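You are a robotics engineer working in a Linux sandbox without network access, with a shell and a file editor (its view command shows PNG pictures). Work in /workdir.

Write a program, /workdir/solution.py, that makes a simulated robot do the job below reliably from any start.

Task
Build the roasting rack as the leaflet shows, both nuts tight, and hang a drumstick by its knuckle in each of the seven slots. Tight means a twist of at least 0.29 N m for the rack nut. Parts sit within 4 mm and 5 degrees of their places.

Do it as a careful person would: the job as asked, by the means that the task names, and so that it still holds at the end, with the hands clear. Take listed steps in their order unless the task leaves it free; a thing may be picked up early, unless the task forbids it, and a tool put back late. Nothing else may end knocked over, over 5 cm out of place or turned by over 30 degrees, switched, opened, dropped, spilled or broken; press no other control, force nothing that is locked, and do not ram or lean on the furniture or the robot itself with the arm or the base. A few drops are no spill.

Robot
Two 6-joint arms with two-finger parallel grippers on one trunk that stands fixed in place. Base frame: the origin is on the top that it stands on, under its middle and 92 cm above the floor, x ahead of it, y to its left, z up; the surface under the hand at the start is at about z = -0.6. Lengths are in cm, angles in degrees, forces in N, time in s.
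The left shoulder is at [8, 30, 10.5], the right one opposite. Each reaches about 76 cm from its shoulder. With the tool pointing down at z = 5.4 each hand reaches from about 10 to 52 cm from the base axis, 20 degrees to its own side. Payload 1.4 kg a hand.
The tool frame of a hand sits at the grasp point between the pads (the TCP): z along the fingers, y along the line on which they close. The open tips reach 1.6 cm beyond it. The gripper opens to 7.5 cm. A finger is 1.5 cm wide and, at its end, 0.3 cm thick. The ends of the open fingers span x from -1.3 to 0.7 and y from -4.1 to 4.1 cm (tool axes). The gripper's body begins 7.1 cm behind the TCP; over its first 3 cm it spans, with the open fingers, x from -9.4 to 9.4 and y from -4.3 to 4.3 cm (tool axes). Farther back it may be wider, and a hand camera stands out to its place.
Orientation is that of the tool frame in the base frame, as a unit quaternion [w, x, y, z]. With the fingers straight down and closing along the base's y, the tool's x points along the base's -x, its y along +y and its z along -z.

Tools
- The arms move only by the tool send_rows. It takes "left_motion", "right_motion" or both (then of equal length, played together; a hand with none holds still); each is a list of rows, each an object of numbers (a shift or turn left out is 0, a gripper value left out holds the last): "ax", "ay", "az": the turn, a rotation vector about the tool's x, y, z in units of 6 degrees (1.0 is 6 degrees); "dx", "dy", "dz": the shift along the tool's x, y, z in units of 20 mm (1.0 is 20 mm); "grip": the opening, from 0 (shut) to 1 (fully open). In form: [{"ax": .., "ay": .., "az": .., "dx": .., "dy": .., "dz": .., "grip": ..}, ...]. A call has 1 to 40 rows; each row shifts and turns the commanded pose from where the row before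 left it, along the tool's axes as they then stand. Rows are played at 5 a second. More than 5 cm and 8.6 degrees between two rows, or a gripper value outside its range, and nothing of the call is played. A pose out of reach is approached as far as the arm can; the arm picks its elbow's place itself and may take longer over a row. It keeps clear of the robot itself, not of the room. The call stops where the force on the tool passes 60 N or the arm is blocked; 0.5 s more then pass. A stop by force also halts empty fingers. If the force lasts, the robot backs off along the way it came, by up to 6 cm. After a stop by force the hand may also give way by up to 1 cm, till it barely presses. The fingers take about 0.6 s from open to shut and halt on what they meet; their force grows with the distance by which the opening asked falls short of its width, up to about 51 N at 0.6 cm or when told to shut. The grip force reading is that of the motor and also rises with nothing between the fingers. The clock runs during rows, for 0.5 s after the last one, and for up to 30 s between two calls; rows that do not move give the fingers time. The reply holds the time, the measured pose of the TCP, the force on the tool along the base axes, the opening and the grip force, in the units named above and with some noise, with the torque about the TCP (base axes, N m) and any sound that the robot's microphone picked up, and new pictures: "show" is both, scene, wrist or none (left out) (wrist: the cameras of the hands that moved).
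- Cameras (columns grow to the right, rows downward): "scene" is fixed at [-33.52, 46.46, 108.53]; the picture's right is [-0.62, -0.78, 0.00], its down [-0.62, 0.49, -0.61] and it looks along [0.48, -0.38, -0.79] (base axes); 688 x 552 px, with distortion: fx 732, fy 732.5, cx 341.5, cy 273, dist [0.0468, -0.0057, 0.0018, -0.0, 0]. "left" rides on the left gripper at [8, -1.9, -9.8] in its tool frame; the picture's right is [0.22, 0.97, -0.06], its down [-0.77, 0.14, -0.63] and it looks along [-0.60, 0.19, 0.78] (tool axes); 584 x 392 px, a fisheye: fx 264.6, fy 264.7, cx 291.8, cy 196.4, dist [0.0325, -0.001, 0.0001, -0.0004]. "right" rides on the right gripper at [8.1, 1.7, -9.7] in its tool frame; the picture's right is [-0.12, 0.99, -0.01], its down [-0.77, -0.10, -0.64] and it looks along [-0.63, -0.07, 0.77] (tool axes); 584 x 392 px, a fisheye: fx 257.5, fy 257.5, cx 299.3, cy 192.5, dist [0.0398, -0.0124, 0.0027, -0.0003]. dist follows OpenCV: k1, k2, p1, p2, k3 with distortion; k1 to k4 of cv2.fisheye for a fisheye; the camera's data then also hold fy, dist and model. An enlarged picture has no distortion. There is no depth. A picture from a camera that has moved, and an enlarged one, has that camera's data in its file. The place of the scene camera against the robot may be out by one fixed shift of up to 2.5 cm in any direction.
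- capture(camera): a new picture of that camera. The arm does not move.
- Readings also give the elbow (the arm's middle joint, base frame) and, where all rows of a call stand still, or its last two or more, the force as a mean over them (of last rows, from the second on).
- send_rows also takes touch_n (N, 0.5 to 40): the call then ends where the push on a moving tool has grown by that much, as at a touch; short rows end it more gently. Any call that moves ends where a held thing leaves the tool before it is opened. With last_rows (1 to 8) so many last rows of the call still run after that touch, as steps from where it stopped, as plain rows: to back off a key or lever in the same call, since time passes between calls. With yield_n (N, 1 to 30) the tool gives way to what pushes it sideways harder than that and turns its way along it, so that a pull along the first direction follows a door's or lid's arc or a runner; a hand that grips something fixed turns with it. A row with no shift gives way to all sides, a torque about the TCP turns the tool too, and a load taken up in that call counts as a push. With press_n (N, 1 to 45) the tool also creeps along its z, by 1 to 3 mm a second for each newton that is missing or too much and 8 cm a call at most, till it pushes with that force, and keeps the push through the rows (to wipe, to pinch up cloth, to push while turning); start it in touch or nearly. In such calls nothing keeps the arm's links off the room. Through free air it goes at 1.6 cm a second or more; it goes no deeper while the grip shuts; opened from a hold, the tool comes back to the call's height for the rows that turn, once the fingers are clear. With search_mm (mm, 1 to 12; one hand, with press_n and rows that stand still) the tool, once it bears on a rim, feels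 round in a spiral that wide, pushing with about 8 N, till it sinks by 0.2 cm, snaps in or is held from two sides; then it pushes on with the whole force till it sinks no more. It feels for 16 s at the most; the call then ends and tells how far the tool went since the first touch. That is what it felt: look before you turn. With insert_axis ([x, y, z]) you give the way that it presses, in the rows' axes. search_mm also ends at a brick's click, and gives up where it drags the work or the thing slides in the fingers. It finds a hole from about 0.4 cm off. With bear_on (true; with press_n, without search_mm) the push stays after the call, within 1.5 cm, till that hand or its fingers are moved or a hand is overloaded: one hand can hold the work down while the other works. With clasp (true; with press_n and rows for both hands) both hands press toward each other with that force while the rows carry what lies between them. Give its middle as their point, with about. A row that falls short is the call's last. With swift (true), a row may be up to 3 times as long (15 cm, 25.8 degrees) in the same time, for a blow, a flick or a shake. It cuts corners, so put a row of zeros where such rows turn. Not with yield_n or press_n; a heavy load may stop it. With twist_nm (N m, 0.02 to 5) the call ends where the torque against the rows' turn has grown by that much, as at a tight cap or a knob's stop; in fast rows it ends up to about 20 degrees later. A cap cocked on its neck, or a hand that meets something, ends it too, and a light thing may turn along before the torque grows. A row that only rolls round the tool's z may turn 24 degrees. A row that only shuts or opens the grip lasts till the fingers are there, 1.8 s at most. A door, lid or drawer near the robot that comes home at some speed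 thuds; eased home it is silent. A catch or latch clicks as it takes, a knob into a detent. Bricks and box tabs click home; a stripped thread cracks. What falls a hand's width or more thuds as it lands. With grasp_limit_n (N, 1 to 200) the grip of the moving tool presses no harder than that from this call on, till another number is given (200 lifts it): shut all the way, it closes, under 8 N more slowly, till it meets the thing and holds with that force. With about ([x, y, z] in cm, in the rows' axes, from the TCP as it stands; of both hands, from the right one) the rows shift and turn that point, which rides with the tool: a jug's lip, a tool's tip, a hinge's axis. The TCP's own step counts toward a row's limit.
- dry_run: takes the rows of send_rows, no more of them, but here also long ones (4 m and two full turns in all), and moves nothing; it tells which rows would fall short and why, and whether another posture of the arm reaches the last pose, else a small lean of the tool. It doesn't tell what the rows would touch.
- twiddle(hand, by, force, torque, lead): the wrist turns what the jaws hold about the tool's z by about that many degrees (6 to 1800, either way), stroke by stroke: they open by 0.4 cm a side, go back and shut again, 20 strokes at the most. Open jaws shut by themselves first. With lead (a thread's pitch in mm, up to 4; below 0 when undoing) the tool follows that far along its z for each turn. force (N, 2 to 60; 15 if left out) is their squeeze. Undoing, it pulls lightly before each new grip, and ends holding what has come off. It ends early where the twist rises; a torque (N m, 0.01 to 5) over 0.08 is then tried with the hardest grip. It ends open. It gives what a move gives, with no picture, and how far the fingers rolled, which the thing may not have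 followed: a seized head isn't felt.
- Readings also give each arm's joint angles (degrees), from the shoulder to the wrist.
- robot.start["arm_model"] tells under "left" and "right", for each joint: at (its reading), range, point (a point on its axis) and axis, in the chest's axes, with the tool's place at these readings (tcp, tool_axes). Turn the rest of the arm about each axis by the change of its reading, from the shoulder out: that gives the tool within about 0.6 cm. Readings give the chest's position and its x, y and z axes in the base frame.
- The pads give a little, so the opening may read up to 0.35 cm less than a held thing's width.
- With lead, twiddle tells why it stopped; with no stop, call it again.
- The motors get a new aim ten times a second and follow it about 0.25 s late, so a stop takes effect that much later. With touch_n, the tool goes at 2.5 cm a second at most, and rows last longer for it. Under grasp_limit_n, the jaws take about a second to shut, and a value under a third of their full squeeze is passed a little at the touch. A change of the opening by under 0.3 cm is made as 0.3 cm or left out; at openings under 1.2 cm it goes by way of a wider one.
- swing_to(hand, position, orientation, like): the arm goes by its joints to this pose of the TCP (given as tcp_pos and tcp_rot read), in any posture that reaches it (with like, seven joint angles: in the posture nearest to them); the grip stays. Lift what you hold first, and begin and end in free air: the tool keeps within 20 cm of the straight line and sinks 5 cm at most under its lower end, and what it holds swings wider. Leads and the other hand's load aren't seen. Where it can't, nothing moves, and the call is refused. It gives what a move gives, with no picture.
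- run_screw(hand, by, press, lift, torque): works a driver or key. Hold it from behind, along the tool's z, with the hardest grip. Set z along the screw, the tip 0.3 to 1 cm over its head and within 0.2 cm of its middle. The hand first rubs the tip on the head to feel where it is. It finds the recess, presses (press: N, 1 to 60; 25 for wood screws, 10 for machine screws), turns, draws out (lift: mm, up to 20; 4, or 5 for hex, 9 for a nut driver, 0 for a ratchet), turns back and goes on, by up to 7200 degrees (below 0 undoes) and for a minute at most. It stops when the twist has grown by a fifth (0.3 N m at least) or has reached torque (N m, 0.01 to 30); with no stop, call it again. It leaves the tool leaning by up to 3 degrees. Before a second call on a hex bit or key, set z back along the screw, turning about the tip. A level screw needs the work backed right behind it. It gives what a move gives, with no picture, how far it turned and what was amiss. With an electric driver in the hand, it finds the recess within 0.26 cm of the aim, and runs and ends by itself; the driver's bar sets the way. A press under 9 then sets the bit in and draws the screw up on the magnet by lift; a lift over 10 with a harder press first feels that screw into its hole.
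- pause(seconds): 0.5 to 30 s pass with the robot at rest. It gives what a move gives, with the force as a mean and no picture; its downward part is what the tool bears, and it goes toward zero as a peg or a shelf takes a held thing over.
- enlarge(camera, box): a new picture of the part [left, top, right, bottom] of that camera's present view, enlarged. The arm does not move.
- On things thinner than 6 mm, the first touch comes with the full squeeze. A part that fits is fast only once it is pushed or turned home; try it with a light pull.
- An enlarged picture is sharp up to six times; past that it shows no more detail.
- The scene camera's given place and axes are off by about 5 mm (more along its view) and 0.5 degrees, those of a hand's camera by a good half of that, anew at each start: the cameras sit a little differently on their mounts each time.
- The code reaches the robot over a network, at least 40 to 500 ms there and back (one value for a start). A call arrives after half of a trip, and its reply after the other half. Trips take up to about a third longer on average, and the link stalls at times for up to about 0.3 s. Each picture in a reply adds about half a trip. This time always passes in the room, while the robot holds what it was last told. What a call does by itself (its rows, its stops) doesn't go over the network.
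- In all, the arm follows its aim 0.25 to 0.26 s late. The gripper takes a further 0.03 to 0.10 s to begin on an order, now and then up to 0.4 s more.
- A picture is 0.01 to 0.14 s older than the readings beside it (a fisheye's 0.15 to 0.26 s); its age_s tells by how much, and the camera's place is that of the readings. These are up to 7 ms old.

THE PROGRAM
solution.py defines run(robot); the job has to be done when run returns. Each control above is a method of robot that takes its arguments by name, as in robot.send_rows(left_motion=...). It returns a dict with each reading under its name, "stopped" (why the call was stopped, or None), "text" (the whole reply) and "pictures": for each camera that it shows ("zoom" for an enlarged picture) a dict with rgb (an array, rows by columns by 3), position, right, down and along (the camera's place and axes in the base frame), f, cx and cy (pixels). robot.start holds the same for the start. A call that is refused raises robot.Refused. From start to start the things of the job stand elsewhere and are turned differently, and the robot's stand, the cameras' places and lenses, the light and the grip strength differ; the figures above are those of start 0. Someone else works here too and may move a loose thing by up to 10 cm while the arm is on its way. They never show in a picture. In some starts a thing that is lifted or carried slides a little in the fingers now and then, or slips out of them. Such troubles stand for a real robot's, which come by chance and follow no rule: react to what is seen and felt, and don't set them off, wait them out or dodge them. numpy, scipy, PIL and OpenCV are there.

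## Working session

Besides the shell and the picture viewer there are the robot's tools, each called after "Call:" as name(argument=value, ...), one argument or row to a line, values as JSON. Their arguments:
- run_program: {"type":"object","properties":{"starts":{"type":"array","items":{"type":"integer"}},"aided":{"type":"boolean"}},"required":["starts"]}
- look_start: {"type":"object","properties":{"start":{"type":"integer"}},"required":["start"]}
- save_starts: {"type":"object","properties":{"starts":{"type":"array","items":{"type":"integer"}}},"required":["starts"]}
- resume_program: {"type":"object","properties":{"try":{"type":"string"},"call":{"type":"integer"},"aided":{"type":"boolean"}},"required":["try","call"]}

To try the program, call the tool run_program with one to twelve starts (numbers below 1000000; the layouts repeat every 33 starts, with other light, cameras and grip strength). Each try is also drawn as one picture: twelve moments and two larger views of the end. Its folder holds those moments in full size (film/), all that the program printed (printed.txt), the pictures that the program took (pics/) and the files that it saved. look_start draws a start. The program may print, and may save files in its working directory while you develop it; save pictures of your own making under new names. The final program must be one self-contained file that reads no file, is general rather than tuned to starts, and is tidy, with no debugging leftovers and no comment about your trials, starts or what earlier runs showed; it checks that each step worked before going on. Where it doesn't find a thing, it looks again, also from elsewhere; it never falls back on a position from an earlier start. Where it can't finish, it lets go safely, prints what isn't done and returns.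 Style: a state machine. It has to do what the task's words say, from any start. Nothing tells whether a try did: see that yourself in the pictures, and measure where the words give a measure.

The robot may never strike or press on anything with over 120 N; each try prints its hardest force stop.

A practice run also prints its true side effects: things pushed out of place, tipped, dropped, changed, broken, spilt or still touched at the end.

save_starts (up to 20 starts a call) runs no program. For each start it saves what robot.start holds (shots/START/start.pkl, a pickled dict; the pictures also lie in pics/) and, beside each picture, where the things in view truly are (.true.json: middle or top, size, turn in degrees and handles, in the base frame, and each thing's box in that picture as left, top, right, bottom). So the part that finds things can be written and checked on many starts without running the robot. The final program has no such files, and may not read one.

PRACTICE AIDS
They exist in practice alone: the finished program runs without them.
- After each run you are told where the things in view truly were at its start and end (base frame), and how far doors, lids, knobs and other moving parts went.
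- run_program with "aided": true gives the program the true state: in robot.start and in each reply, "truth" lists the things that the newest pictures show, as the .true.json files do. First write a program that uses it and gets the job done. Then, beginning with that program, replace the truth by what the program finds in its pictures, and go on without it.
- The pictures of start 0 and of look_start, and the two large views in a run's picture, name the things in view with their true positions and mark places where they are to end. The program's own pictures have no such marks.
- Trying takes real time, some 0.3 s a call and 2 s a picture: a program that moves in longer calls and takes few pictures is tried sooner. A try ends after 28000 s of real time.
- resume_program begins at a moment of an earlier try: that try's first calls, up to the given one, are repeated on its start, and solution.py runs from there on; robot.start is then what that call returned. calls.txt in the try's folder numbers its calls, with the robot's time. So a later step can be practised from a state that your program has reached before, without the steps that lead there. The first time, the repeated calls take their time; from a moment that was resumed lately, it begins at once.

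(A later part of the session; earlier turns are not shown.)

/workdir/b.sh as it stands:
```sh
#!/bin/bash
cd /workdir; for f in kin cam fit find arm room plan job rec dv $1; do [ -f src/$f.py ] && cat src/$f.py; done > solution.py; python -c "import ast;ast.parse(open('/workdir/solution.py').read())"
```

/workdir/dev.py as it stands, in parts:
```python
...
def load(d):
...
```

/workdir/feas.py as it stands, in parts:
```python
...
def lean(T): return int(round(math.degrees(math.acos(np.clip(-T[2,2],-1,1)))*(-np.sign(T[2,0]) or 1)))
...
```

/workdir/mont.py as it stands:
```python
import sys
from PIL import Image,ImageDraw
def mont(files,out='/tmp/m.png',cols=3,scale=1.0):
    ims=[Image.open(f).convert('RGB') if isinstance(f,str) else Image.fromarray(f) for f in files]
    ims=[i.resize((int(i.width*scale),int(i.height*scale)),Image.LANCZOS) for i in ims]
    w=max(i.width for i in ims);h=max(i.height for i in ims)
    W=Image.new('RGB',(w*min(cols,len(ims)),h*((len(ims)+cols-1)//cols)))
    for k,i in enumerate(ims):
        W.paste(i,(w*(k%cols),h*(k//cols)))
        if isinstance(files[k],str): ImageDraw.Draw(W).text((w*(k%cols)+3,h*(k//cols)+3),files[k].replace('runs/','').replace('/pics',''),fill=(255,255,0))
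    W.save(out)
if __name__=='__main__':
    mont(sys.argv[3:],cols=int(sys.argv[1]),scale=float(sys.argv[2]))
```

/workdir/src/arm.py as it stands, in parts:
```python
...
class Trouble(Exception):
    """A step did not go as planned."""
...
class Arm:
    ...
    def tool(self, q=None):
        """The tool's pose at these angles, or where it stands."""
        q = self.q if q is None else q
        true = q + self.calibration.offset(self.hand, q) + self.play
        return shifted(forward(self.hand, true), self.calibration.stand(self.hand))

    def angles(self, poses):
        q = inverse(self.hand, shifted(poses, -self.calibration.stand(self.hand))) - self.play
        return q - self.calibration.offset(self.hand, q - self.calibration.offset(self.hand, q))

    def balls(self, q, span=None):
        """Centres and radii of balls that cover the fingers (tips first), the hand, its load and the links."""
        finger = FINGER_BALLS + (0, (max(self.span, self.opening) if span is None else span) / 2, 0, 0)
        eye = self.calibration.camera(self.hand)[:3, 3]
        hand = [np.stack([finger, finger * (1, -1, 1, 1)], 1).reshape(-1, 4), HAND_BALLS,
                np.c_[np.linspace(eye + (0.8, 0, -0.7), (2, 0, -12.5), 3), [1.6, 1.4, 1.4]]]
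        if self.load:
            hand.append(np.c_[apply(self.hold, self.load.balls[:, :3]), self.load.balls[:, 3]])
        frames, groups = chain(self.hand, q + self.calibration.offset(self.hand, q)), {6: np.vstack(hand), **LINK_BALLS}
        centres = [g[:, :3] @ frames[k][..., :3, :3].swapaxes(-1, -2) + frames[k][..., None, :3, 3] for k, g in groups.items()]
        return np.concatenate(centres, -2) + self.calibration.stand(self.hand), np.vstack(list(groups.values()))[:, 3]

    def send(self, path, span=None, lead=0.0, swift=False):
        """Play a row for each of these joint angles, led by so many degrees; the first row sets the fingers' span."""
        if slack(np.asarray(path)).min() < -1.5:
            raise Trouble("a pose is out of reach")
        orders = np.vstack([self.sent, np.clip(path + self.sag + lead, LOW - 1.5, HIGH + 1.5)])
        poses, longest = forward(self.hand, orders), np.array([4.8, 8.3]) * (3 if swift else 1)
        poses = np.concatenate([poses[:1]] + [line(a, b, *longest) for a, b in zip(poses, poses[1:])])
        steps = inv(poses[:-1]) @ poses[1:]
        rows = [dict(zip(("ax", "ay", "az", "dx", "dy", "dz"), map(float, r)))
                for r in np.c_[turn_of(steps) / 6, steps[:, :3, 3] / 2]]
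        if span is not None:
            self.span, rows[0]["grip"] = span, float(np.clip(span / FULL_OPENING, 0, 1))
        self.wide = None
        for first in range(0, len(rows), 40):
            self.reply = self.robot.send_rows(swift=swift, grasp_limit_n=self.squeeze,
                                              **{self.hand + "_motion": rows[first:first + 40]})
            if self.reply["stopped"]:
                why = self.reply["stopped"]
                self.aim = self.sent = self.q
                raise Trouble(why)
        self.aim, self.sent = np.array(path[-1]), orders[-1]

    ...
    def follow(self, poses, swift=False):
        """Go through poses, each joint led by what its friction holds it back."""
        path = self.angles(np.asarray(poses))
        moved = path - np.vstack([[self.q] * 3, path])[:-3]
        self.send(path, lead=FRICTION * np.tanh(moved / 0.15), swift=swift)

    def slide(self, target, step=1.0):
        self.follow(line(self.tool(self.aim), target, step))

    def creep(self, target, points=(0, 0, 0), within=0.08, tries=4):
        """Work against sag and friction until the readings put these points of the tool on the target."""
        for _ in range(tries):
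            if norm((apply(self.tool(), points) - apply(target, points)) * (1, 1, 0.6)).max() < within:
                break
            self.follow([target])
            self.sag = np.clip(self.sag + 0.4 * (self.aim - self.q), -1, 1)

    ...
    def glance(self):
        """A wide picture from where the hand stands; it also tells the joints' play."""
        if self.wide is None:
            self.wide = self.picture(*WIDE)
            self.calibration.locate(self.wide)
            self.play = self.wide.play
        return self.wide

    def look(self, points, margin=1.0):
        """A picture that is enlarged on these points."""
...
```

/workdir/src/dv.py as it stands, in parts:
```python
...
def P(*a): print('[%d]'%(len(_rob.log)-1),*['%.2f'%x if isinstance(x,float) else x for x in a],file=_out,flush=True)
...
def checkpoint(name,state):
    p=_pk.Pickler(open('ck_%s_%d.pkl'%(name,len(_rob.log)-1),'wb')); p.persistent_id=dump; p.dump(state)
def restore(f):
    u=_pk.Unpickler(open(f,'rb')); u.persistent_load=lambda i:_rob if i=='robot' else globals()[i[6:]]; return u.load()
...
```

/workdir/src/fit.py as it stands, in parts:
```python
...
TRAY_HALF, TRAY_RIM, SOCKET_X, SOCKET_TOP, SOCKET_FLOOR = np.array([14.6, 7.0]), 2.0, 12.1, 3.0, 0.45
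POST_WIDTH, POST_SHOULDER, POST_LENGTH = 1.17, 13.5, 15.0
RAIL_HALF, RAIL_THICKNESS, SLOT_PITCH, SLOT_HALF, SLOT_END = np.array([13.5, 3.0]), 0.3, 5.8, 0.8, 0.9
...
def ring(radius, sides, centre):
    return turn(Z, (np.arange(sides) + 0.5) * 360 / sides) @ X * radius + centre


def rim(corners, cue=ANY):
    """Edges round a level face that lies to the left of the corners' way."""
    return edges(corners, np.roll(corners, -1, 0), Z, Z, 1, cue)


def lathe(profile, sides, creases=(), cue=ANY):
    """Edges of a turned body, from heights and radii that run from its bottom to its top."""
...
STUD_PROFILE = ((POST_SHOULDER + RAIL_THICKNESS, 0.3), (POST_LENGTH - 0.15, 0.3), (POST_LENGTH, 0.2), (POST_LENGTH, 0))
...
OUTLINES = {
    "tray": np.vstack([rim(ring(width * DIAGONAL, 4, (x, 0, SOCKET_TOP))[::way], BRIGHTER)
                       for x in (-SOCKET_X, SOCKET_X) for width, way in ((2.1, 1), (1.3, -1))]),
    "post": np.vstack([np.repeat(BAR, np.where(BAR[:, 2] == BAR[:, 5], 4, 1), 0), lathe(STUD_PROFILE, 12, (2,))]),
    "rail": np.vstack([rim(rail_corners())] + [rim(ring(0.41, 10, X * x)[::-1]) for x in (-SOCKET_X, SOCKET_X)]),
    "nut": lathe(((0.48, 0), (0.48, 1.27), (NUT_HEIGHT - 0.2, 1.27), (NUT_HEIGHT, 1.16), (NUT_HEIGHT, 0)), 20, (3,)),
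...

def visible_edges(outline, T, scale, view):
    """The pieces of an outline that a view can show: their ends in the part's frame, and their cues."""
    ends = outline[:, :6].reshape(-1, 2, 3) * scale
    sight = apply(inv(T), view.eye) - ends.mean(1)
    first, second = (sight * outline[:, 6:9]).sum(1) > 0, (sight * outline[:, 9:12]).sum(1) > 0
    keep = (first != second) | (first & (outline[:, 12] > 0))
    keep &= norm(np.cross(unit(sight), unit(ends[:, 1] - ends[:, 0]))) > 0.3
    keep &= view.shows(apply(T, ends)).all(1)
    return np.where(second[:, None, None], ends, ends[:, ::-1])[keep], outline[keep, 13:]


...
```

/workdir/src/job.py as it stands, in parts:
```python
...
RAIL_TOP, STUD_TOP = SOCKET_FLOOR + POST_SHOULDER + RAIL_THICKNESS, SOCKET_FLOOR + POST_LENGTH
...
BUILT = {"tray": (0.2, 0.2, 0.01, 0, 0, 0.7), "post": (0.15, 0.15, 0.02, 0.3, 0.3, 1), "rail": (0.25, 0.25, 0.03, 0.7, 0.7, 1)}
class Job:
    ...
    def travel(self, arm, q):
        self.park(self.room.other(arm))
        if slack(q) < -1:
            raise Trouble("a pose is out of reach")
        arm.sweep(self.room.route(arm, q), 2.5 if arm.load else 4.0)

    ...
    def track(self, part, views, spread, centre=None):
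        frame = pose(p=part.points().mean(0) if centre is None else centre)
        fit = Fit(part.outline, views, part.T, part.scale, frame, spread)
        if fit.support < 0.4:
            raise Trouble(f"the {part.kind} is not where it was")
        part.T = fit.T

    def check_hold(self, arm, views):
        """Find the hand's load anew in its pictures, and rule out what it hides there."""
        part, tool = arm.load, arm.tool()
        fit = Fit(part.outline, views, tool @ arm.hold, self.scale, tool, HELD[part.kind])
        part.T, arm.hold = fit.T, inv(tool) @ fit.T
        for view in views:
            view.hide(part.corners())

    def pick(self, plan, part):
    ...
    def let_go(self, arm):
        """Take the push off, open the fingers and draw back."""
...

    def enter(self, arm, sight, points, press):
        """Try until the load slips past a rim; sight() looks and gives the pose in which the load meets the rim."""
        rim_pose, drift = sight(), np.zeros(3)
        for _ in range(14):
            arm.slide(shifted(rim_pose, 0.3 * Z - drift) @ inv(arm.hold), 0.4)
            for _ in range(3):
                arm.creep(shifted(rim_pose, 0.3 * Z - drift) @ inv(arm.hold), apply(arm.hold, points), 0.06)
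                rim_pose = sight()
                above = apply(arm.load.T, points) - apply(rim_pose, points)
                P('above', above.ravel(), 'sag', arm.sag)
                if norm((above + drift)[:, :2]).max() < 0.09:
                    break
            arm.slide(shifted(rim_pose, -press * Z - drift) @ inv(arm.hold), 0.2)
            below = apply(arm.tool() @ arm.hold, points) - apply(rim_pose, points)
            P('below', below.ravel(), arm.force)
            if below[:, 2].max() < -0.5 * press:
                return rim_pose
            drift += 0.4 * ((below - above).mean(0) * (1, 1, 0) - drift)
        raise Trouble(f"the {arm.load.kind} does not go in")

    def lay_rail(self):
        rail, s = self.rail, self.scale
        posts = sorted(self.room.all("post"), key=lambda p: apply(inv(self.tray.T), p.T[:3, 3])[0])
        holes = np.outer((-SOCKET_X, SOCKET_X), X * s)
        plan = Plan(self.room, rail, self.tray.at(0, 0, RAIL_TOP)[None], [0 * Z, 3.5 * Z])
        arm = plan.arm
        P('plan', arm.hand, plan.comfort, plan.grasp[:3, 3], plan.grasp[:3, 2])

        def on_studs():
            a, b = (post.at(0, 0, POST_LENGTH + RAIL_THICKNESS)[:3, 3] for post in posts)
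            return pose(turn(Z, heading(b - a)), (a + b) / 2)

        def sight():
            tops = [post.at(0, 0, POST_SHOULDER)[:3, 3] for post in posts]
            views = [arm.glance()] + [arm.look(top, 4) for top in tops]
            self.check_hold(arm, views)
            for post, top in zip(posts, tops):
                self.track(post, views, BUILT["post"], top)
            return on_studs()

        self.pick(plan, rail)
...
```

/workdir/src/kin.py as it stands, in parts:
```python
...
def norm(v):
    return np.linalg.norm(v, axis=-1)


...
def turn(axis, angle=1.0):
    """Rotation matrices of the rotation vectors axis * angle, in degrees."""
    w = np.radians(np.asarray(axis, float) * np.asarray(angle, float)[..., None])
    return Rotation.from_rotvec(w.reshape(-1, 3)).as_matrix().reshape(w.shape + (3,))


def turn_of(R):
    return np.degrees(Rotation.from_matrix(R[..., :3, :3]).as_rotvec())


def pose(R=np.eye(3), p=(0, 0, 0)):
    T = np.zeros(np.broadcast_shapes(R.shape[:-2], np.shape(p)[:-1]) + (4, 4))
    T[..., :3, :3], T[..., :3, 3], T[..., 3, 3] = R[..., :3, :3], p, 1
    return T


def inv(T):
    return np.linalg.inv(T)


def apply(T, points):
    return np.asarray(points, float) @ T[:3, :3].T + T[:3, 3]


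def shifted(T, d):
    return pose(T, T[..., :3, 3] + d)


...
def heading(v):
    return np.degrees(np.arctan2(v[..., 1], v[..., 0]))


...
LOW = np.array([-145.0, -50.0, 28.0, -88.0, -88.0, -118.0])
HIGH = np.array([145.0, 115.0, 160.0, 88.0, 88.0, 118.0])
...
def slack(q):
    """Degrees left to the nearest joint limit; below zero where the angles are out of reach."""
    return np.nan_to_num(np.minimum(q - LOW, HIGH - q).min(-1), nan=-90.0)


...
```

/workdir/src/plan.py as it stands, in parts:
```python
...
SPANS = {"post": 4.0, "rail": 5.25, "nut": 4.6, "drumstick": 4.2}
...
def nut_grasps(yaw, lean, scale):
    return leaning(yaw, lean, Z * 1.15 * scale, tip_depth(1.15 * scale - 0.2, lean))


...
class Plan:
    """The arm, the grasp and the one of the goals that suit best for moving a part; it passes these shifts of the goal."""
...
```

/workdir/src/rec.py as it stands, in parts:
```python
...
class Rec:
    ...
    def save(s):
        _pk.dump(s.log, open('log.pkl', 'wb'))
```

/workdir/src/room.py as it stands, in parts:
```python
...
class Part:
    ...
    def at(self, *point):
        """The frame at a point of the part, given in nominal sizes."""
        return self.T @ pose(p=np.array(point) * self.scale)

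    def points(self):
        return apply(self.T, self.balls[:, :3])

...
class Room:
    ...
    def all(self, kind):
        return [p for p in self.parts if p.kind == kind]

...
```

```bash
cd /workdir && head -24 runs/011_start0/out.txt | cut -c1-150; grep -v fit runs/011_start0/out.txt | tail -n +8 | cut -c1-120; grep "rail'" runs/011_start0/out.txt | tail -5
```

```text
[0] plan left 0.02 [2.82 2.43 0.39] [ 0.  0. -1.]
[4]   fit1 ['rail'] [43.79  5.57  2.2 ] d [-0.16  0.02  0.03] [-0.01 -0.02 -0.07] sup 0.83 0.49 146 L
[6]   fit2 ['rail'] [43.87  5.56  2.22] d [ 0.08 -0.01  0.03] [-0.01 -0.02  0.22] sup 0.85 0.49 106 L
[12] miss [ 0.01 -0.04 -0.08] [ 1.  -0.7  1.1] 5.09 sag [ 0.08  0.04 -0.   -0.01  0.17 -0.04]
[13] open 4.07 [-0.11 -0.29  0.79]
[15]   fit3 ['rail'] [43.87  5.52  2.23] d [ 0.01 -0.05  0.  ] [-0.07 -0.1   0.16] sup 0.85 0.45 123 L
[15] hold [0.03 0.02 0.06] [-0.1  -0.09 -0.16]
[21]   fit4 ['rail'] [20.2   3.83 16.68] d [-0.17  0.02 -0.07] [-0.06  4.02  0.15] sup 0.97 0.55 142 LLL
[21]   fit5 ['post'] [18.71 15.99  0.46] d [-0.3  0.3  0. ] [ 0.23  0.34 -0.02] sup 0.71 0.37 94 LLL
[21]   fit6 ['post'] [20.46 -8.32  0.46] d [-0.22 -0.34  0.  ] [-0.17  0.35  0.28] sup 0.83 0.52 102 LLL
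[29]   fit7 ['rail'] [19.58  3.79 15.66] d [ 0.01 -0.    0.01] [-0.05  0.13  0.02] sup 0.95 0.57 151 LLL
[29]   fit8 ['post'] [18.51 16.28  0.47] d [-0.2   0.21  0.  ] [ 0.35  0.03 -0.3 ] sup 0.78 0.45 83 LLL
[29]   fit9 ['post'] [20.33 -8.42  0.46] d [-0.1  -0.08  0.  ] [-0.06  0.15  0.15] sup 0.86 0.58 97 LLL
[29] above [ 0.14 -0.11  0.32 -0.07 -0.12  0.37] sag [ 0.13  0.08 -0.55  0.33  0.13 -0.07]
[36]   fit10 ['rail'] [19.65  3.92 15.69] d [-0.02 -0.02 -0.01] [-0.04  0.03 -0.01] sup 0.98 0.57 151 LLL
[36]   fit11 ['post'] [18.5  16.3   0.47] d [-0.    0.02  0.  ] [ 0.01  0.05 -0.13] sup 0.79 0.49 82 LLL
[36]   fit12 ['post'] [20.3  -8.45  0.46] d [-0.01 -0.03  0.  ] [-0.03  0.06  0.06] sup 0.82 0.58 94 LLL
[36] above [0.1  0.02 0.36 0.11 0.02 0.38] sag [ 0.15 -0.08 -0.46  0.19  0.13  0.02]
[41]   fit13 ['rail'] [19.66  3.9  15.67] d [ 0.02 -0.01  0.01] [ 0.   -0.08  0.01] sup 0.97 0.57 151 LLL
[41]   fit14 ['post'] [18.5  16.31  0.47] d [0.01 0.01 0.  ] [-0.01  0.06 -0.2 ] sup 0.81 0.49 81 LLL
[41]   fit15 ['post'] [20.31 -8.46  0.46] d [ 0.01 -0.    0.  ] [0.01 0.06 0.04] sup 0.85 0.58 94 LLL
[41] above [0.09 0.01 0.33 0.11 0.01 0.38] sag [ 0.1  -0.04 -0.4   0.2   0.13  0.08]
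[42] below [ 0.08  0.29 -0.03  0.06  0.29 -0.01] [ 0.7 -1.3  4.7]
[50]   fit16 ['rail'] [19.57  3.94 15.54] d [ 0.01 -0.   -0.02] [-0.02  0.02 -0.07] sup 0.95 0.57 151 LLL
[42] below [ 0.08  0.29 -0.03  0.06  0.29 -0.01] [ 0.7 -1.3  4.7]
[50] above [-0.04  0.05  0.29  0.06  0.06  0.15] sag [-0.04 -0.16 -0.33  0.13  0.11  0.14]
[57] above [-0.06 -0.08  0.31 -0.08 -0.08  0.27] sag [-0.23 -0.19 -0.47  0.21  0.28  0.18]
[62] above [-0.06 -0.08  0.31 -0.08 -0.08  0.27] sag [-0.25 -0.23 -0.46  0.11  0.41  0.2 ]
[63] below [ 0.02  0.24 -0.05 -0.05  0.23 -0.03] [ 0.3 -0.8  5.1]
[71] above [ 0.06 -0.27  0.29  0.08 -0.26  0.26] sag [-0.1  -0.21 -0.39  0.24  0.14  0.1 ]
[75] above [-0.02 -0.22  0.31 -0.02 -0.22  0.35] sag [-0.13 -0.25 -0.32  0.15  0.18  0.12]
[76] below [-0.13 -0.02 -0.08 -0.09 -0.02  0.01] [ 1.2 -0.7  5.5]
[84] above [-0.07 -0.21  0.42 -0.11 -0.21  0.3 ] sag [-0.15 -0.37  0.03 -0.06  0.15  0.22]
[91] above [ 0.04 -0.38  0.2  -0.01 -0.38  0.39] sag [ 0.03 -0.42 -0.08  0.28  0.19  0.08]
[96] above [-0.   -0.19  0.27  0.07 -0.19  0.35] sag [ 0.01 -0.37 -0.15  0.29  0.24  0.03]
[97] below [-0.05  0.14 -0.02 -0.17  0.14 -0.01] [ 0.9 -3.1  6.5]
[105] above [ 0.1  -0.19  0.36  0.12 -0.19  0.35] sag [ 0.02 -0.28 -0.24  0.18  0.26  0.12]
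[106] below [ 0.11  0.17 -0.29  0.13  0.17 -0.41] [ 1.  -4.   4.4]
[114] above [ 0.13 -0.23  0.54  0.23 -0.22  0.15] sag [-0.07 -0.35 -0.18  0.26  0.03  0.06]
[121] above [-0.02 -0.25  0.38  0.01 -0.25  0.41] sag [-0.19 -0.22 -0.04  0.01  0.2   0.14]
[122] below [ 0.03 -0.19 -0.02  0.06 -0.19  0.03] [ 0.7 -2.   5.8]
[130] above [ 0.02 -0.19  0.27 -0.08 -0.2   0.18] sag [-0.02 -0.11 -0.15  0.14  0.07 -0.03]
[131] below [-0.02  0.09  0.   -0.07  0.08  0.01] [ 1.3 -3.   6.8]
[138] above [ 0.02 -0.24  0.29 -0.   -0.24  0.21] sag [ 0.11 -0.53  0.12  0.06 -0.03 -0.04]
[139] below [-0.06  0.24 -0.03 -0.08  0.24 -0.01] [ 0.7 -2.   4.7]
[146] above [ 0.   -0.38  0.26  0.1  -0.37  0.32] sag [ 0.13 -0.53  0.13  0.12  0.1  -0.14]
[147] below [ 0.03  0.09 -0.05  0.08  0.09 -0.02] [-0.2 -2.8  7.4]
[155] above [ 0.04 -0.34  0.42  0.   -0.34  0.39] sag [-0.01 -0.34  0.01  0.03  0.12 -0.1 ]
[156] below [-0.01 -0.01 -0.04 -0.05 -0.01 -0.01] [ 1.1 -1.8  4. ]
[164] above [ 0.03 -0.36  0.25  0.05 -0.36  0.26] sag [-0.17 -0.32 -0.2   0.09  0.16  0.14]
[165] below [-0.06  0.01 -0.03 -0.04  0.01  0.  ] [ 1.  -3.2  5.7]
[171] above [ 0.05 -0.38  0.27  0.04 -0.38  0.26] sag [-0.14 -0.3  -0.25  0.29  0.1   0.03]
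[172] below [ 0.02 -0.12 -0.08  0.06 -0.12 -0.04] [ 1.5 -2.   3.5]
[180] above [-0.04 -0.27  0.29 -0.05 -0.27  0.22] sag [-0.13 -0.42 -0.11  0.09  0.1   0.06]
[187] above [ 0.01 -0.34  0.33  0.01 -0.34  0.36] sag [-0.18 -0.38 -0.22 -0.    0.22  0.05]
[188] below [ 0.08  0.01 -0.03 -0.05  0.    0.03] [ 1.3 -3.4  6.7]
[196] above [ 0.06 -0.33  0.33 -0.03 -0.34  0.32] sag [-0.16 -0.3  -0.28  0.12  0.05  0.15]
[197] below [-0.08 -0.04 -0.02 -0.12 -0.04  0.02] [ 1.3 -3.   4.8]
[197] Traceback (most recent call last):
  File "solution.py", line 1155, in run
    J.lay_rail()
    ~~~~~~~~~~^^
  File "solution.py", line 1068, in lay_rail
    rim_pose = self.enter(arm, sight, holes, 0.8)
  File "solution.py", line 1043, in enter
    raise Trouble(f"the {arm.load.kind} does not go in")
<run_path>.Trouble: the rail does not go in

[164]   fit61 ['rail'] [19.66  3.52 15.58] d [ 0.03  0.   -0.01] [-0.01  0.08 -0.1 ] sup 0.95 0.58 150 LLL
[171]   fit64 ['rail'] [19.67  3.49 15.59] d [ 0.02 -0.01  0.02] [ 0.01 -0.2   0.11] sup 0.96 0.58 149 LLL
[180]   fit67 ['rail'] [19.58  3.6  15.58] d [-0.03 -0.01 -0.  ] [-0.03 -0.07 -0.08] sup 0.96 0.57 150 LLL
[187]   fit70 ['rail'] [19.63  3.53 15.67] d [ 0.03  0.01 -0.03] [0.   0.13 0.  ] sup 0.95 0.58 150 LLL
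[196]   fit73 ['rail'] [19.68  3.5  15.65] d [-0.08 -0.01  0.04] [ 0.34 -0.3   0.05] sup 0.97 0.57 150 LLL
```

View /workdir/runs/011_start0/film.png

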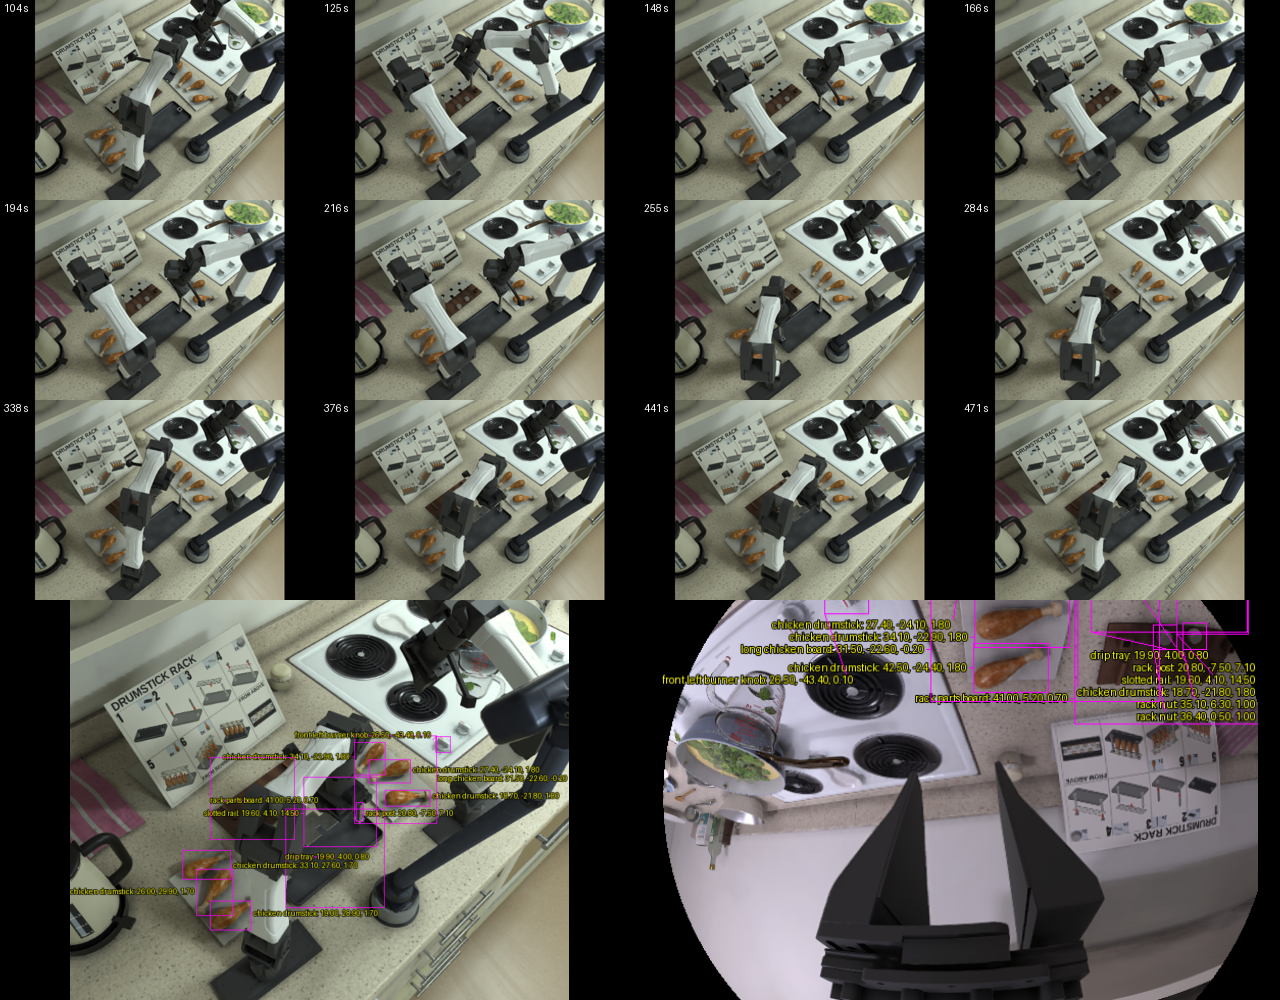

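```bash
cd /workdir && python mont.py 1 1.0 runs/011_start0/fit013.jpg runs/011_start0/fit014.jpg
```

```text
(no output)
```

View /tmp/m.png

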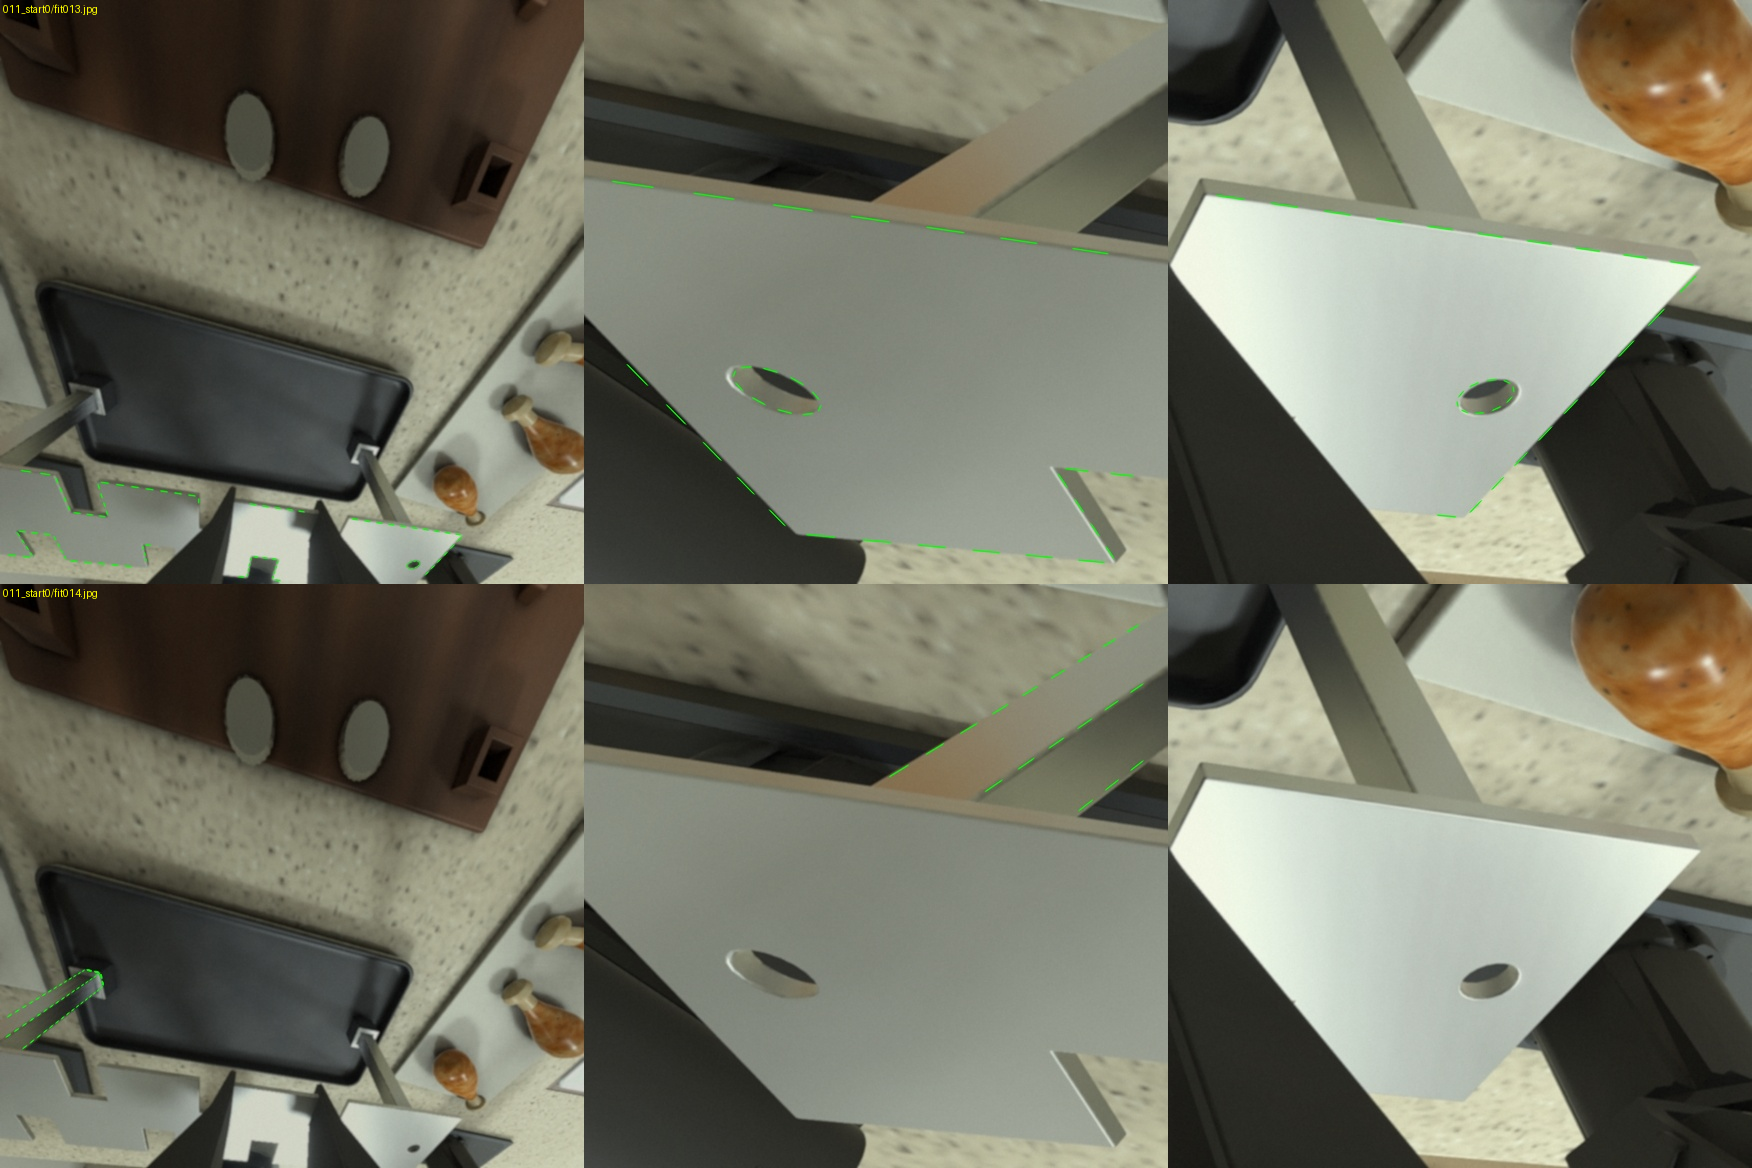

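```bash
cd /workdir && python - <<'E'
s=open('src/fit.py').read()
s=s.replace('''

def visible_edges(''','''STANDING_POST = OUTLINES["post"][OUTLINES["post"][:, 2] > SOCKET_TOP]
OUTLINES["frame"] = np.vstack([OUTLINES["tray"]] + [STANDING_POST + np.r_[[x, 0, SOCKET_FLOOR] * 2, np.zeros(10)]
                                                    for x in (-SOCKET_X, SOCKET_X)])


def visible_edges(''',1)
s=s.replace("ring(0.41, 10, X * x)","ring(0.43, 10, X * x)")
open('src/fit.py','w').write(s)
s=open('src/job.py').read()
a=s.index("    def enter(")
s=s[:a]+'''    def enter(self, arm, sight, points, press):
        """Try until the load slips past a rim; sight() looks and gives the pose in which the load meets the rim."""
        rim_pose = sight()
        for attempt in range(14):
            aside = self.room.random.normal(0, min(0.015 * attempt, 0.1), 3) * (1, 1, 0)
            arm.slide(shifted(rim_pose, 0.35 * Z + aside) @ inv(arm.hold), 0.4)
            for _ in range(3):
                arm.creep(shifted(rim_pose, 0.2 * Z + aside) @ inv(arm.hold), apply(arm.hold, points), 0.06)
                rim_pose = sight()
                above = apply(arm.load.T, points) - apply(rim_pose, points)
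                P('above', above.ravel(), 'sag', arm.sag)
                if norm((above - aside)[:, :2]).max() < 0.1:
                    break
            arm.slide(shifted(rim_pose, -press * Z + aside) @ inv(arm.hold), 0.2)
            below = apply(arm.tool() @ arm.hold, points) - apply(rim_pose, points)
            P('below', below.ravel(), arm.force)
            if below[:, 2].max() < -0.5 * press:
                return rim_pose
        raise Trouble(f"the {arm.load.kind} does not go in")

    def lay_rail(self):
        rail, tray, s = self.rail, self.tray, self.scale
        holes = np.outer((-SOCKET_X, SOCKET_X), X * s)
        plan = Plan(self.room, rail, tray.at(0, 0, RAIL_TOP)[None], [0 * Z, 3.5 * Z])
        arm, tray.outline = plan.arm, OUTLINES["frame"]
        P('plan', arm.hand, plan.comfort, plan.grasp[:3, 3], plan.grasp[:3, 2])

        def sight():
            views = [arm.glance(), arm.look(apply(arm.tool() @ arm.hold, holes), 3)]
            self.check_hold(arm, views)
            self.track(tray, views, BUILT["tray"])
            return tray.at(0, 0, STUD_TOP + RAIL_THICKNESS)

        self.pick(plan, rail)
        arm.slide(shifted(arm.tool(), 4 * Z))
        self.travel(arm, arm.angles(tray.at(0, 0, STUD_TOP + 2.3) @ inv(arm.hold)))
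        rim_pose = self.enter(arm, sight, holes, 0.8)
        arm.slide(tray.at(0, 0, RAIL_TOP - 0.5) @ inv(arm.hold), 0.3)
        P('home', (apply(arm.tool() @ arm.hold, holes) - apply(rim_pose, holes)).ravel(), arm.force)
        self.let_go(arm)
        self.track(rail, [arm.look(rail.points())], (0.2, 0.2, 0.3, 1, 1, 1))
        P('rail', (inv(self.tray.T) @ rail.T)[:3, 3] / s, turn_of(inv(self.tray.T) @ rail.T))
'''
open('src/job.py','w').write(s)
E
./b.sh e8
```

```text
(no output)
```

Call:
resume_program(
  try="010_start0",
  call=277,
)

```text
start 0: the program ran to its end; ended at 364 s after 50 calls; force stops 0; side effects: the hand isn't clear of roast rail; picture: runs/012_start0/film.png
truly, at the start (base frame, cm): drip tray middle [19.9, 4.0, 0.8], turned -86.0 degrees; rack post middle [35.7, 14.2, 7.4], turned 99.0 degrees; rack post middle [40.1, -5.6, 7.4], turned 109.0 degrees; slotted rail middle [44.0, 5.9, 1.4], turned 98.0 degrees; chicken drumstick middle [19.0, 28.9, 1.7], turned -3.0 degrees; chicken drumstick middle [26.0, 29.9, 1.7], turned -157.0 degrees; chicken drumstick middle [33.1, 27.6, 1.7], turned -6.0 degrees; chicken drumstick middle [18.7, -21.8, 1.8], turned -28.0 degrees; chicken drumstick middle [27.4, -24.1, 1.8], turned 166.0 degrees; chicken drumstick middle [34.1, -22.9, 1.8], turned -168.0 degrees; chicken drumstick middle [42.5, -24.4, 1.8], turned -156.0 degrees; rack nut middle [35.1, 6.3, 1.0], turned -66.0 degrees; rack nut middle [36.4, 0.5, 1.0], turned 43.0 degrees; long chicken board middle [31.5, -22.6, -0.2], turned -93.0 degrees; short chicken board middle [26.0, 28.3, -0.3], turned -86.0 degrees; front left burner knob middle [26.5, -43.4, 0.1], turned to 0.0 degrees (shut 0.0, open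 180.0)
truly, at the end (base frame, cm): drip tray middle [19.9, 4.0, 0.8], turned -86.0 degrees; rack post middle [19.1, 15.8, 7.1], turned 94.0 degrees; rack post middle [20.9, -7.8, 7.1], turned 95.0 degrees; slotted rail middle [20.0, 4.0, 13.1], turned -86.0 degrees; chicken drumstick middle [19.0, 28.9, 1.7], turned -3.0 degrees; chicken drumstick middle [26.0, 29.9, 1.7], turned -157.0 degrees; chicken drumstick middle [33.1, 27.6, 1.7], turned -6.0 degrees; chicken drumstick middle [18.7, -21.8, 1.8], turned -28.0 degrees; chicken drumstick middle [27.4, -24.1, 1.8], turned 166.0 degrees; chicken drumstick middle [34.1, -22.9, 1.8], turned -168.0 degrees; chicken drumstick middle [42.5, -24.4, 1.8], turned -156.0 degrees; rack nut middle [35.1, 6.3, 1.0], turned -66.0 degrees; rack nut middle [36.4, 0.5, 1.0], turned 43.0 degrees; rack parts board middle [41.0, 5.2, 0.7], turned -83.0 degrees; long chicken board middle [31.5, -22.6, -0.2], turned -93.0 degrees; short chicken board middle [26.0, 28.3, -0.3], turned -86.0 degrees
truly, parts that move: front left burner knob turns from 0 (shut) to 180 (open) degrees: 0 at the start, 0 to 0 on the way, 0 at the end
```

```bash
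cd /workdir && tail -n +8 runs/012_start0/out.txt | cut -c1-150 | head -50
```

```text
[23]   fit4 ['rail'] [19.92  3.81 16.78] d [-0.11 -0.   -0.04] [-0.13  2.23 -0.01] sup 0.92 0.56 206 LL
[23]   fit5 ['frame'] [19.99  3.84  0.03] d [ 0.06 -0.08 -0.  ] [-0.    0.   -0.02] sup 0.75 0.45 263 LL
[26]   fit6 ['rail'] [19.87  3.77 15.6 ] d [-0.01  0.01 -0.03] [0.03 0.04 0.04] sup 0.95 0.58 205 LL
[26]   fit7 ['frame'] [20.    3.83  0.03] d [ 0.01 -0.01 -0.  ] [-0.    0.    0.02] sup 0.76 0.46 237 LL
[26] above [-0.03 -0.05  0.29 -0.22 -0.06  0.27] sag [ 0.   -0.02 -0.14 -0.    0.23  0.  ]
[32]   fit8 ['rail'] [19.93  3.9  15.33] d [-0.    0.01 -0.01] [ 0.07 -0.09  0.04] sup 0.93 0.57 205 LL
[32]   fit9 ['frame'] [20.    3.83  0.03] d [-0.    0.01 -0.  ] [-0.  0.  0.] sup 0.75 0.46 229 LL
[32] above [-0.05  0.08  0.07 -0.07  0.08 -0.04] sag [ 0.04 -0.07 -0.43  0.11  0.21  0.11]
[38]   fit10 ['rail'] [20.06  3.75 15.53] d [ 0.02 -0.01 -0.03] [-0.05 -0.01  0.04] sup 0.96 0.58 206 LL
[38]   fit11 ['frame'] [20.    3.83  0.03] d [-0. -0. -0.] [-0.  0.  0.] sup 0.73 0.45 230 LL
[38] above [ 0.08 -0.07  0.19  0.05 -0.07  0.24] sag [ 0.03 -0.26 -0.53  0.15  0.33  0.23]
[39] below [ 0.3  -0.43 -0.72  0.28 -0.42 -0.02] [ 0.3 -2.   1.9]
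[46]   fit12 ['rail'] [20.03  3.81 15.61] d [-0.05  0.    0.02] [-0.06  0.06 -0.01] sup 0.95 0.58 208 LL
[46]   fit13 ['frame'] [20.    3.85  0.03] d [0.   0.02 0.  ] [-0.    0.   -0.02] sup 0.75 0.45 233 LL
[46] above [-0.02 -0.03  0.23  0.08 -0.03  0.35] sag [-0.05 -0.29 -0.5   0.3   0.37  0.11]
[47] below [-0.05 -0.04 -0.77  0.05 -0.03 -0.7 ] [ 1.8 -2.4  0.6]
[48] home [ 0.07  0.2  -1.47  0.07  0.2  -1.49] [ 0.  -1.4  2.2]
[50] Traceback (most recent call last):
  File "solution.py", line 1151, in run
    J.lay_rail()
    ~~~~~~~~~~^^
  File "solution.py", line 1067, in lay_rail
    self.let_go(arm)
    ~~~~~~~~~~~^^^^^
  File "solution.py", line 1026, in let_go
    arm.slide(Plan.before(part, arm.tool()), 0.7)
    ~~~~~~~~~^^^^^^^^^^^^^^^^^^^^^^^^^^^^^^^^^^^^
  File "solution.py", line 714, in slide
    self.follow(line(self.tool(self.aim), target, step))
    ~~~~~~~~~~~^^^^^^^^^^^^^^^^^^^^^^^^^^^^^^^^^^^^^^^^^
  File "solution.py", line 711, in follow
    self.send(path, lead=FRICTION * np.tanh(moved / 0.15), swift=swift)
    ~~~~~~~~~^^^^^^^^^^^^^^^^^^^^^^^^^^^^^^^^^^^^^^^^^^^^^^^^^^^^^^^^^^
  File "solution.py", line 668, in send
    raise Trouble("a pose is out of reach")
<run_path>.Trouble: a pose is out of reach
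```

```bash
cd /workdir && python - <<'E'
s=open('src/arm.py').read()
s=s.replace('''        path = self.angles(np.asarray(poses))
        moved =''','''        path = self.nearest(np.asarray(poses))
        moved =''')
s=s.replace('''    def balls(self''','''    def nearest(self, poses):
        """Joint angles for these poses; at a joint's limit the tool keeps its place and leans a little."""
        q = self.angles(poses)
        for _ in range(30):
            if np.isnan(q).any() or slack(q).min() > -0.05:
                break
            q = self.angles(pose(self.tool(np.clip(q, LOW, HIGH)), poses[..., :3, 3]))
        if slack(q).min() < -0.5 or norm(turn_of(inv(poses) @ self.tool(q))).max() > 15:
            raise Trouble("a pose is out of reach")
        return q

    def balls(self''')
s=s.replace('''        if slack(np.asarray(path)).min() < -1.5:
            raise Trouble("a pose is out of reach")
''','')
open('src/arm.py','w').write(s)
s=open('src/fit.py').read()
s=s.replace('''STANDING_POST =''','''OUTLINES["stud"] = np.repeat(lathe(STUD_PROFILE, 12, (2,)), 2, 0)
STANDING_POST =''')
open('src/fit.py','w').write(s)
s=open('src/plan.py').read()
s+='''

def stroke(room, arm, nut, seat, lean):
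    """The widest range of turns about a nut's axis, highest first, that the arm can make with this lean."""
    yaws, run, best = np.arange(0, -720, -10), [], []
    poses = seat @ nut_grasps(yaws[:36], np.full(36, lean), nut.scale)
    comfort = np.min([room.comfort(arm, shifted(poses, Z * rise), SPANS["nut"], [nut]) for rise in (0, 2)], 0)
    for yaw, free in zip(yaws, np.tile(comfort > 0.15, 2)):
        run = run + [yaw] if free else []
        best = max(best, run, key=len)
    return (best[0], best[-1]) if best else (0, 0)
'''
open('src/plan.py','w').write(s)
E
cat > src/e9.py <<'E'

def run(robot):
    global _rob
    _rob=robot=Rec(robot)
    try:
        J=restore('/workdir/runs/010_start0/ck_posts_228.pkl'); room=J.room; s=J.scale
        for p in room.parts: p.outline=OUTLINES[p.kind]
        J.lay_rail()
        checkpoint('rail',J)
        rail=J.rail; x=SOCKET_X; nut=min(room.all('nut'),key=lambda p:p.T[1,3]); post=min(room.all('post'),key=lambda p:p.T[1,3])
        post.T=rail.at(x,0,SOCKET_FLOOR-RAIL_TOP); post.outline=OUTLINES['stud']
        for a in room.arms: P(a.hand,[stroke(room,a,nut,rail.at(x,0,0),l) for l in range(0,36,5)])
        a=[a for a in room.arms if a.hand=='right'][0]; lean=15; hi,lo=stroke(room,a,nut,rail.at(x,0,0),lean)
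        ys=np.arange(0,360,15); c=room.comfort(a,nut.T@nut_grasps(ys,np.full(24,lean),s),4.6,[nut]); P(c); nut.T=nut.T@pose(turn(Z,ys[c.argmax()]))
        pl=Plan.__new__(Plan); pl.arm=a; pl.grasp=nut_grasps(0,lean,s)
        J.pick(pl,nut); a.slide(shifted(a.tool(),4*Z))
        def top(yaw,up=0): return pose(turn(Z,heading(rail.T[:3,0])+yaw),post.at(0,0,POST_LENGTH)[:3,3]+Z*up)
        vs=[]
        for yaw in (hi-90,hi):
            J.travel(a,a.nearest(top(yaw,1.8)@inv(a.hold)))
            v=[a.glance(),a.look([top(0)[:3,3],top(0,2.5)[:3,3]],2.5)]; J.check_hold(a,v); vs+=v
        J.track(rail,vs,BUILT['rail']); J.track(post,vs[1::2],(.12,.12,.05,0,0,0))
        checkpoint('nut',(J,hi,lo))
        def sight():
            v=[a.glance(),a.look(top(0)[:3,3],3)]; J.check_hold(a,v); return top(hi)
        for off in (0.25*X,0.15*Y,0*X):
            a.slide(shifted(top(hi,.35),off)@inv(a.hold),.4)
            for k in range(2):
                a.creep(shifted(top(hi,.2),off)@inv(a.hold),a.hold[:3,3],.05); sight(); P('above',nut.T[:3,3]-top(0)[:3,3],nut.T[:3,2])
            a.slide(shifted(top(hi,-.8),off)@inv(a.hold),.2); P('below',(a.tool()@a.hold)[:3,3]-top(0)[:3,3],a.force,a.torque)
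        for y in range(hi,lo,-30):
            a.follow([top(y-k,-.8)@inv(a.hold) for k in (7.5,15,22.5,30) if y-k>=lo]); N=a.tool()@a.hold
            P('turn',y-30,N[:3,3]-top(0)[:3,3],turn_of(a.tool(a.aim)@inv(a.tool())),a.force,a.torque)
        sight(); checkpoint('turned',(J,hi,lo))
        a.slide(top(lo,.5)@inv(a.hold),.2); P('pull',(a.tool()@a.hold)[:3,3]-top(0)[:3,3],a.force,a.torque); sight()
    except Exception: P(_tb.format_exc())
    finally: robot.save()
E
./b.sh e9
```

```text
(no output)
```

Call:
resume_program(
  try="010_start0",
  call=277,
)

```text
start 0: the program ran to its end; ended at 425 s after 106 calls; force stops 0; side effects: roast nut is still touched; picture: runs/013_start0/film.png
truly, at the start (base frame, cm): drip tray middle [19.9, 4.0, 0.8], turned -86.0 degrees; rack post middle [35.7, 14.2, 7.4], turned 99.0 degrees; rack post middle [40.1, -5.6, 7.4], turned 109.0 degrees; slotted rail middle [44.0, 5.9, 1.4], turned 98.0 degrees; chicken drumstick middle [19.0, 28.9, 1.7], turned -3.0 degrees; chicken drumstick middle [26.0, 29.9, 1.7], turned -157.0 degrees; chicken drumstick middle [33.1, 27.6, 1.7], turned -6.0 degrees; chicken drumstick middle [18.7, -21.8, 1.8], turned -28.0 degrees; chicken drumstick middle [27.4, -24.1, 1.8], turned 166.0 degrees; chicken drumstick middle [34.1, -22.9, 1.8], turned -168.0 degrees; chicken drumstick middle [42.5, -24.4, 1.8], turned -156.0 degrees; rack nut middle [35.1, 6.3, 1.0], turned -66.0 degrees; rack nut middle [36.4, 0.5, 1.0], turned 43.0 degrees; long chicken board middle [31.5, -22.6, -0.2], turned -93.0 degrees; short chicken board middle [26.0, 28.3, -0.3], turned -86.0 degrees; front left burner knob middle [26.5, -43.4, 0.1], turned to 0.0 degrees (shut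 0.0, open 180.0)
truly, at the end (base frame, cm): drip tray middle [19.9, 4.0, 0.8], turned -86.0 degrees; rack post middle [19.1, 15.8, 7.1], turned 94.0 degrees; rack post middle [20.9, -7.7, 7.8], turned 90.0 degrees; slotted rail middle [20.1, 4.0, 13.4], turned -86.0 degrees; chicken drumstick middle [19.0, 28.9, 1.7], turned -3.0 degrees; chicken drumstick middle [26.0, 29.9, 1.7], turned -157.0 degrees; chicken drumstick middle [33.1, 27.6, 1.7], turned -6.0 degrees; chicken drumstick middle [18.7, -21.8, 1.8], turned -28.0 degrees; chicken drumstick middle [27.4, -24.1, 1.8], turned 166.0 degrees; chicken drumstick middle [34.1, -22.9, 1.8], turned -168.0 degrees; chicken drumstick middle [42.5, -24.4, 1.8], turned -156.0 degrees; rack nut middle [35.1, 6.3, 1.0], turned -66.0 degrees; rack nut middle [20.9, -7.7, 15.4], turned -27.0 degrees; long chicken board middle [31.5, -22.6, -0.2], turned -93.0 degrees; kettle lid middle [39.6, 53.9, 20.8], turned to -0.0 degrees (shut 0.0, open 82.0); short chicken board middle [26.0, 28.3, -0.3], turned -86.0 degrees
truly, parts that move: front left burner knob turns from 0 (shut) to 180 (open) degrees: 0 at the start, 0 to 0 on the way, 0 at the end; kettle lid turns from 0 (shut) to 82 (open) degrees: -0 at the start, -0 to -0 on the way, -0 at the end
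```

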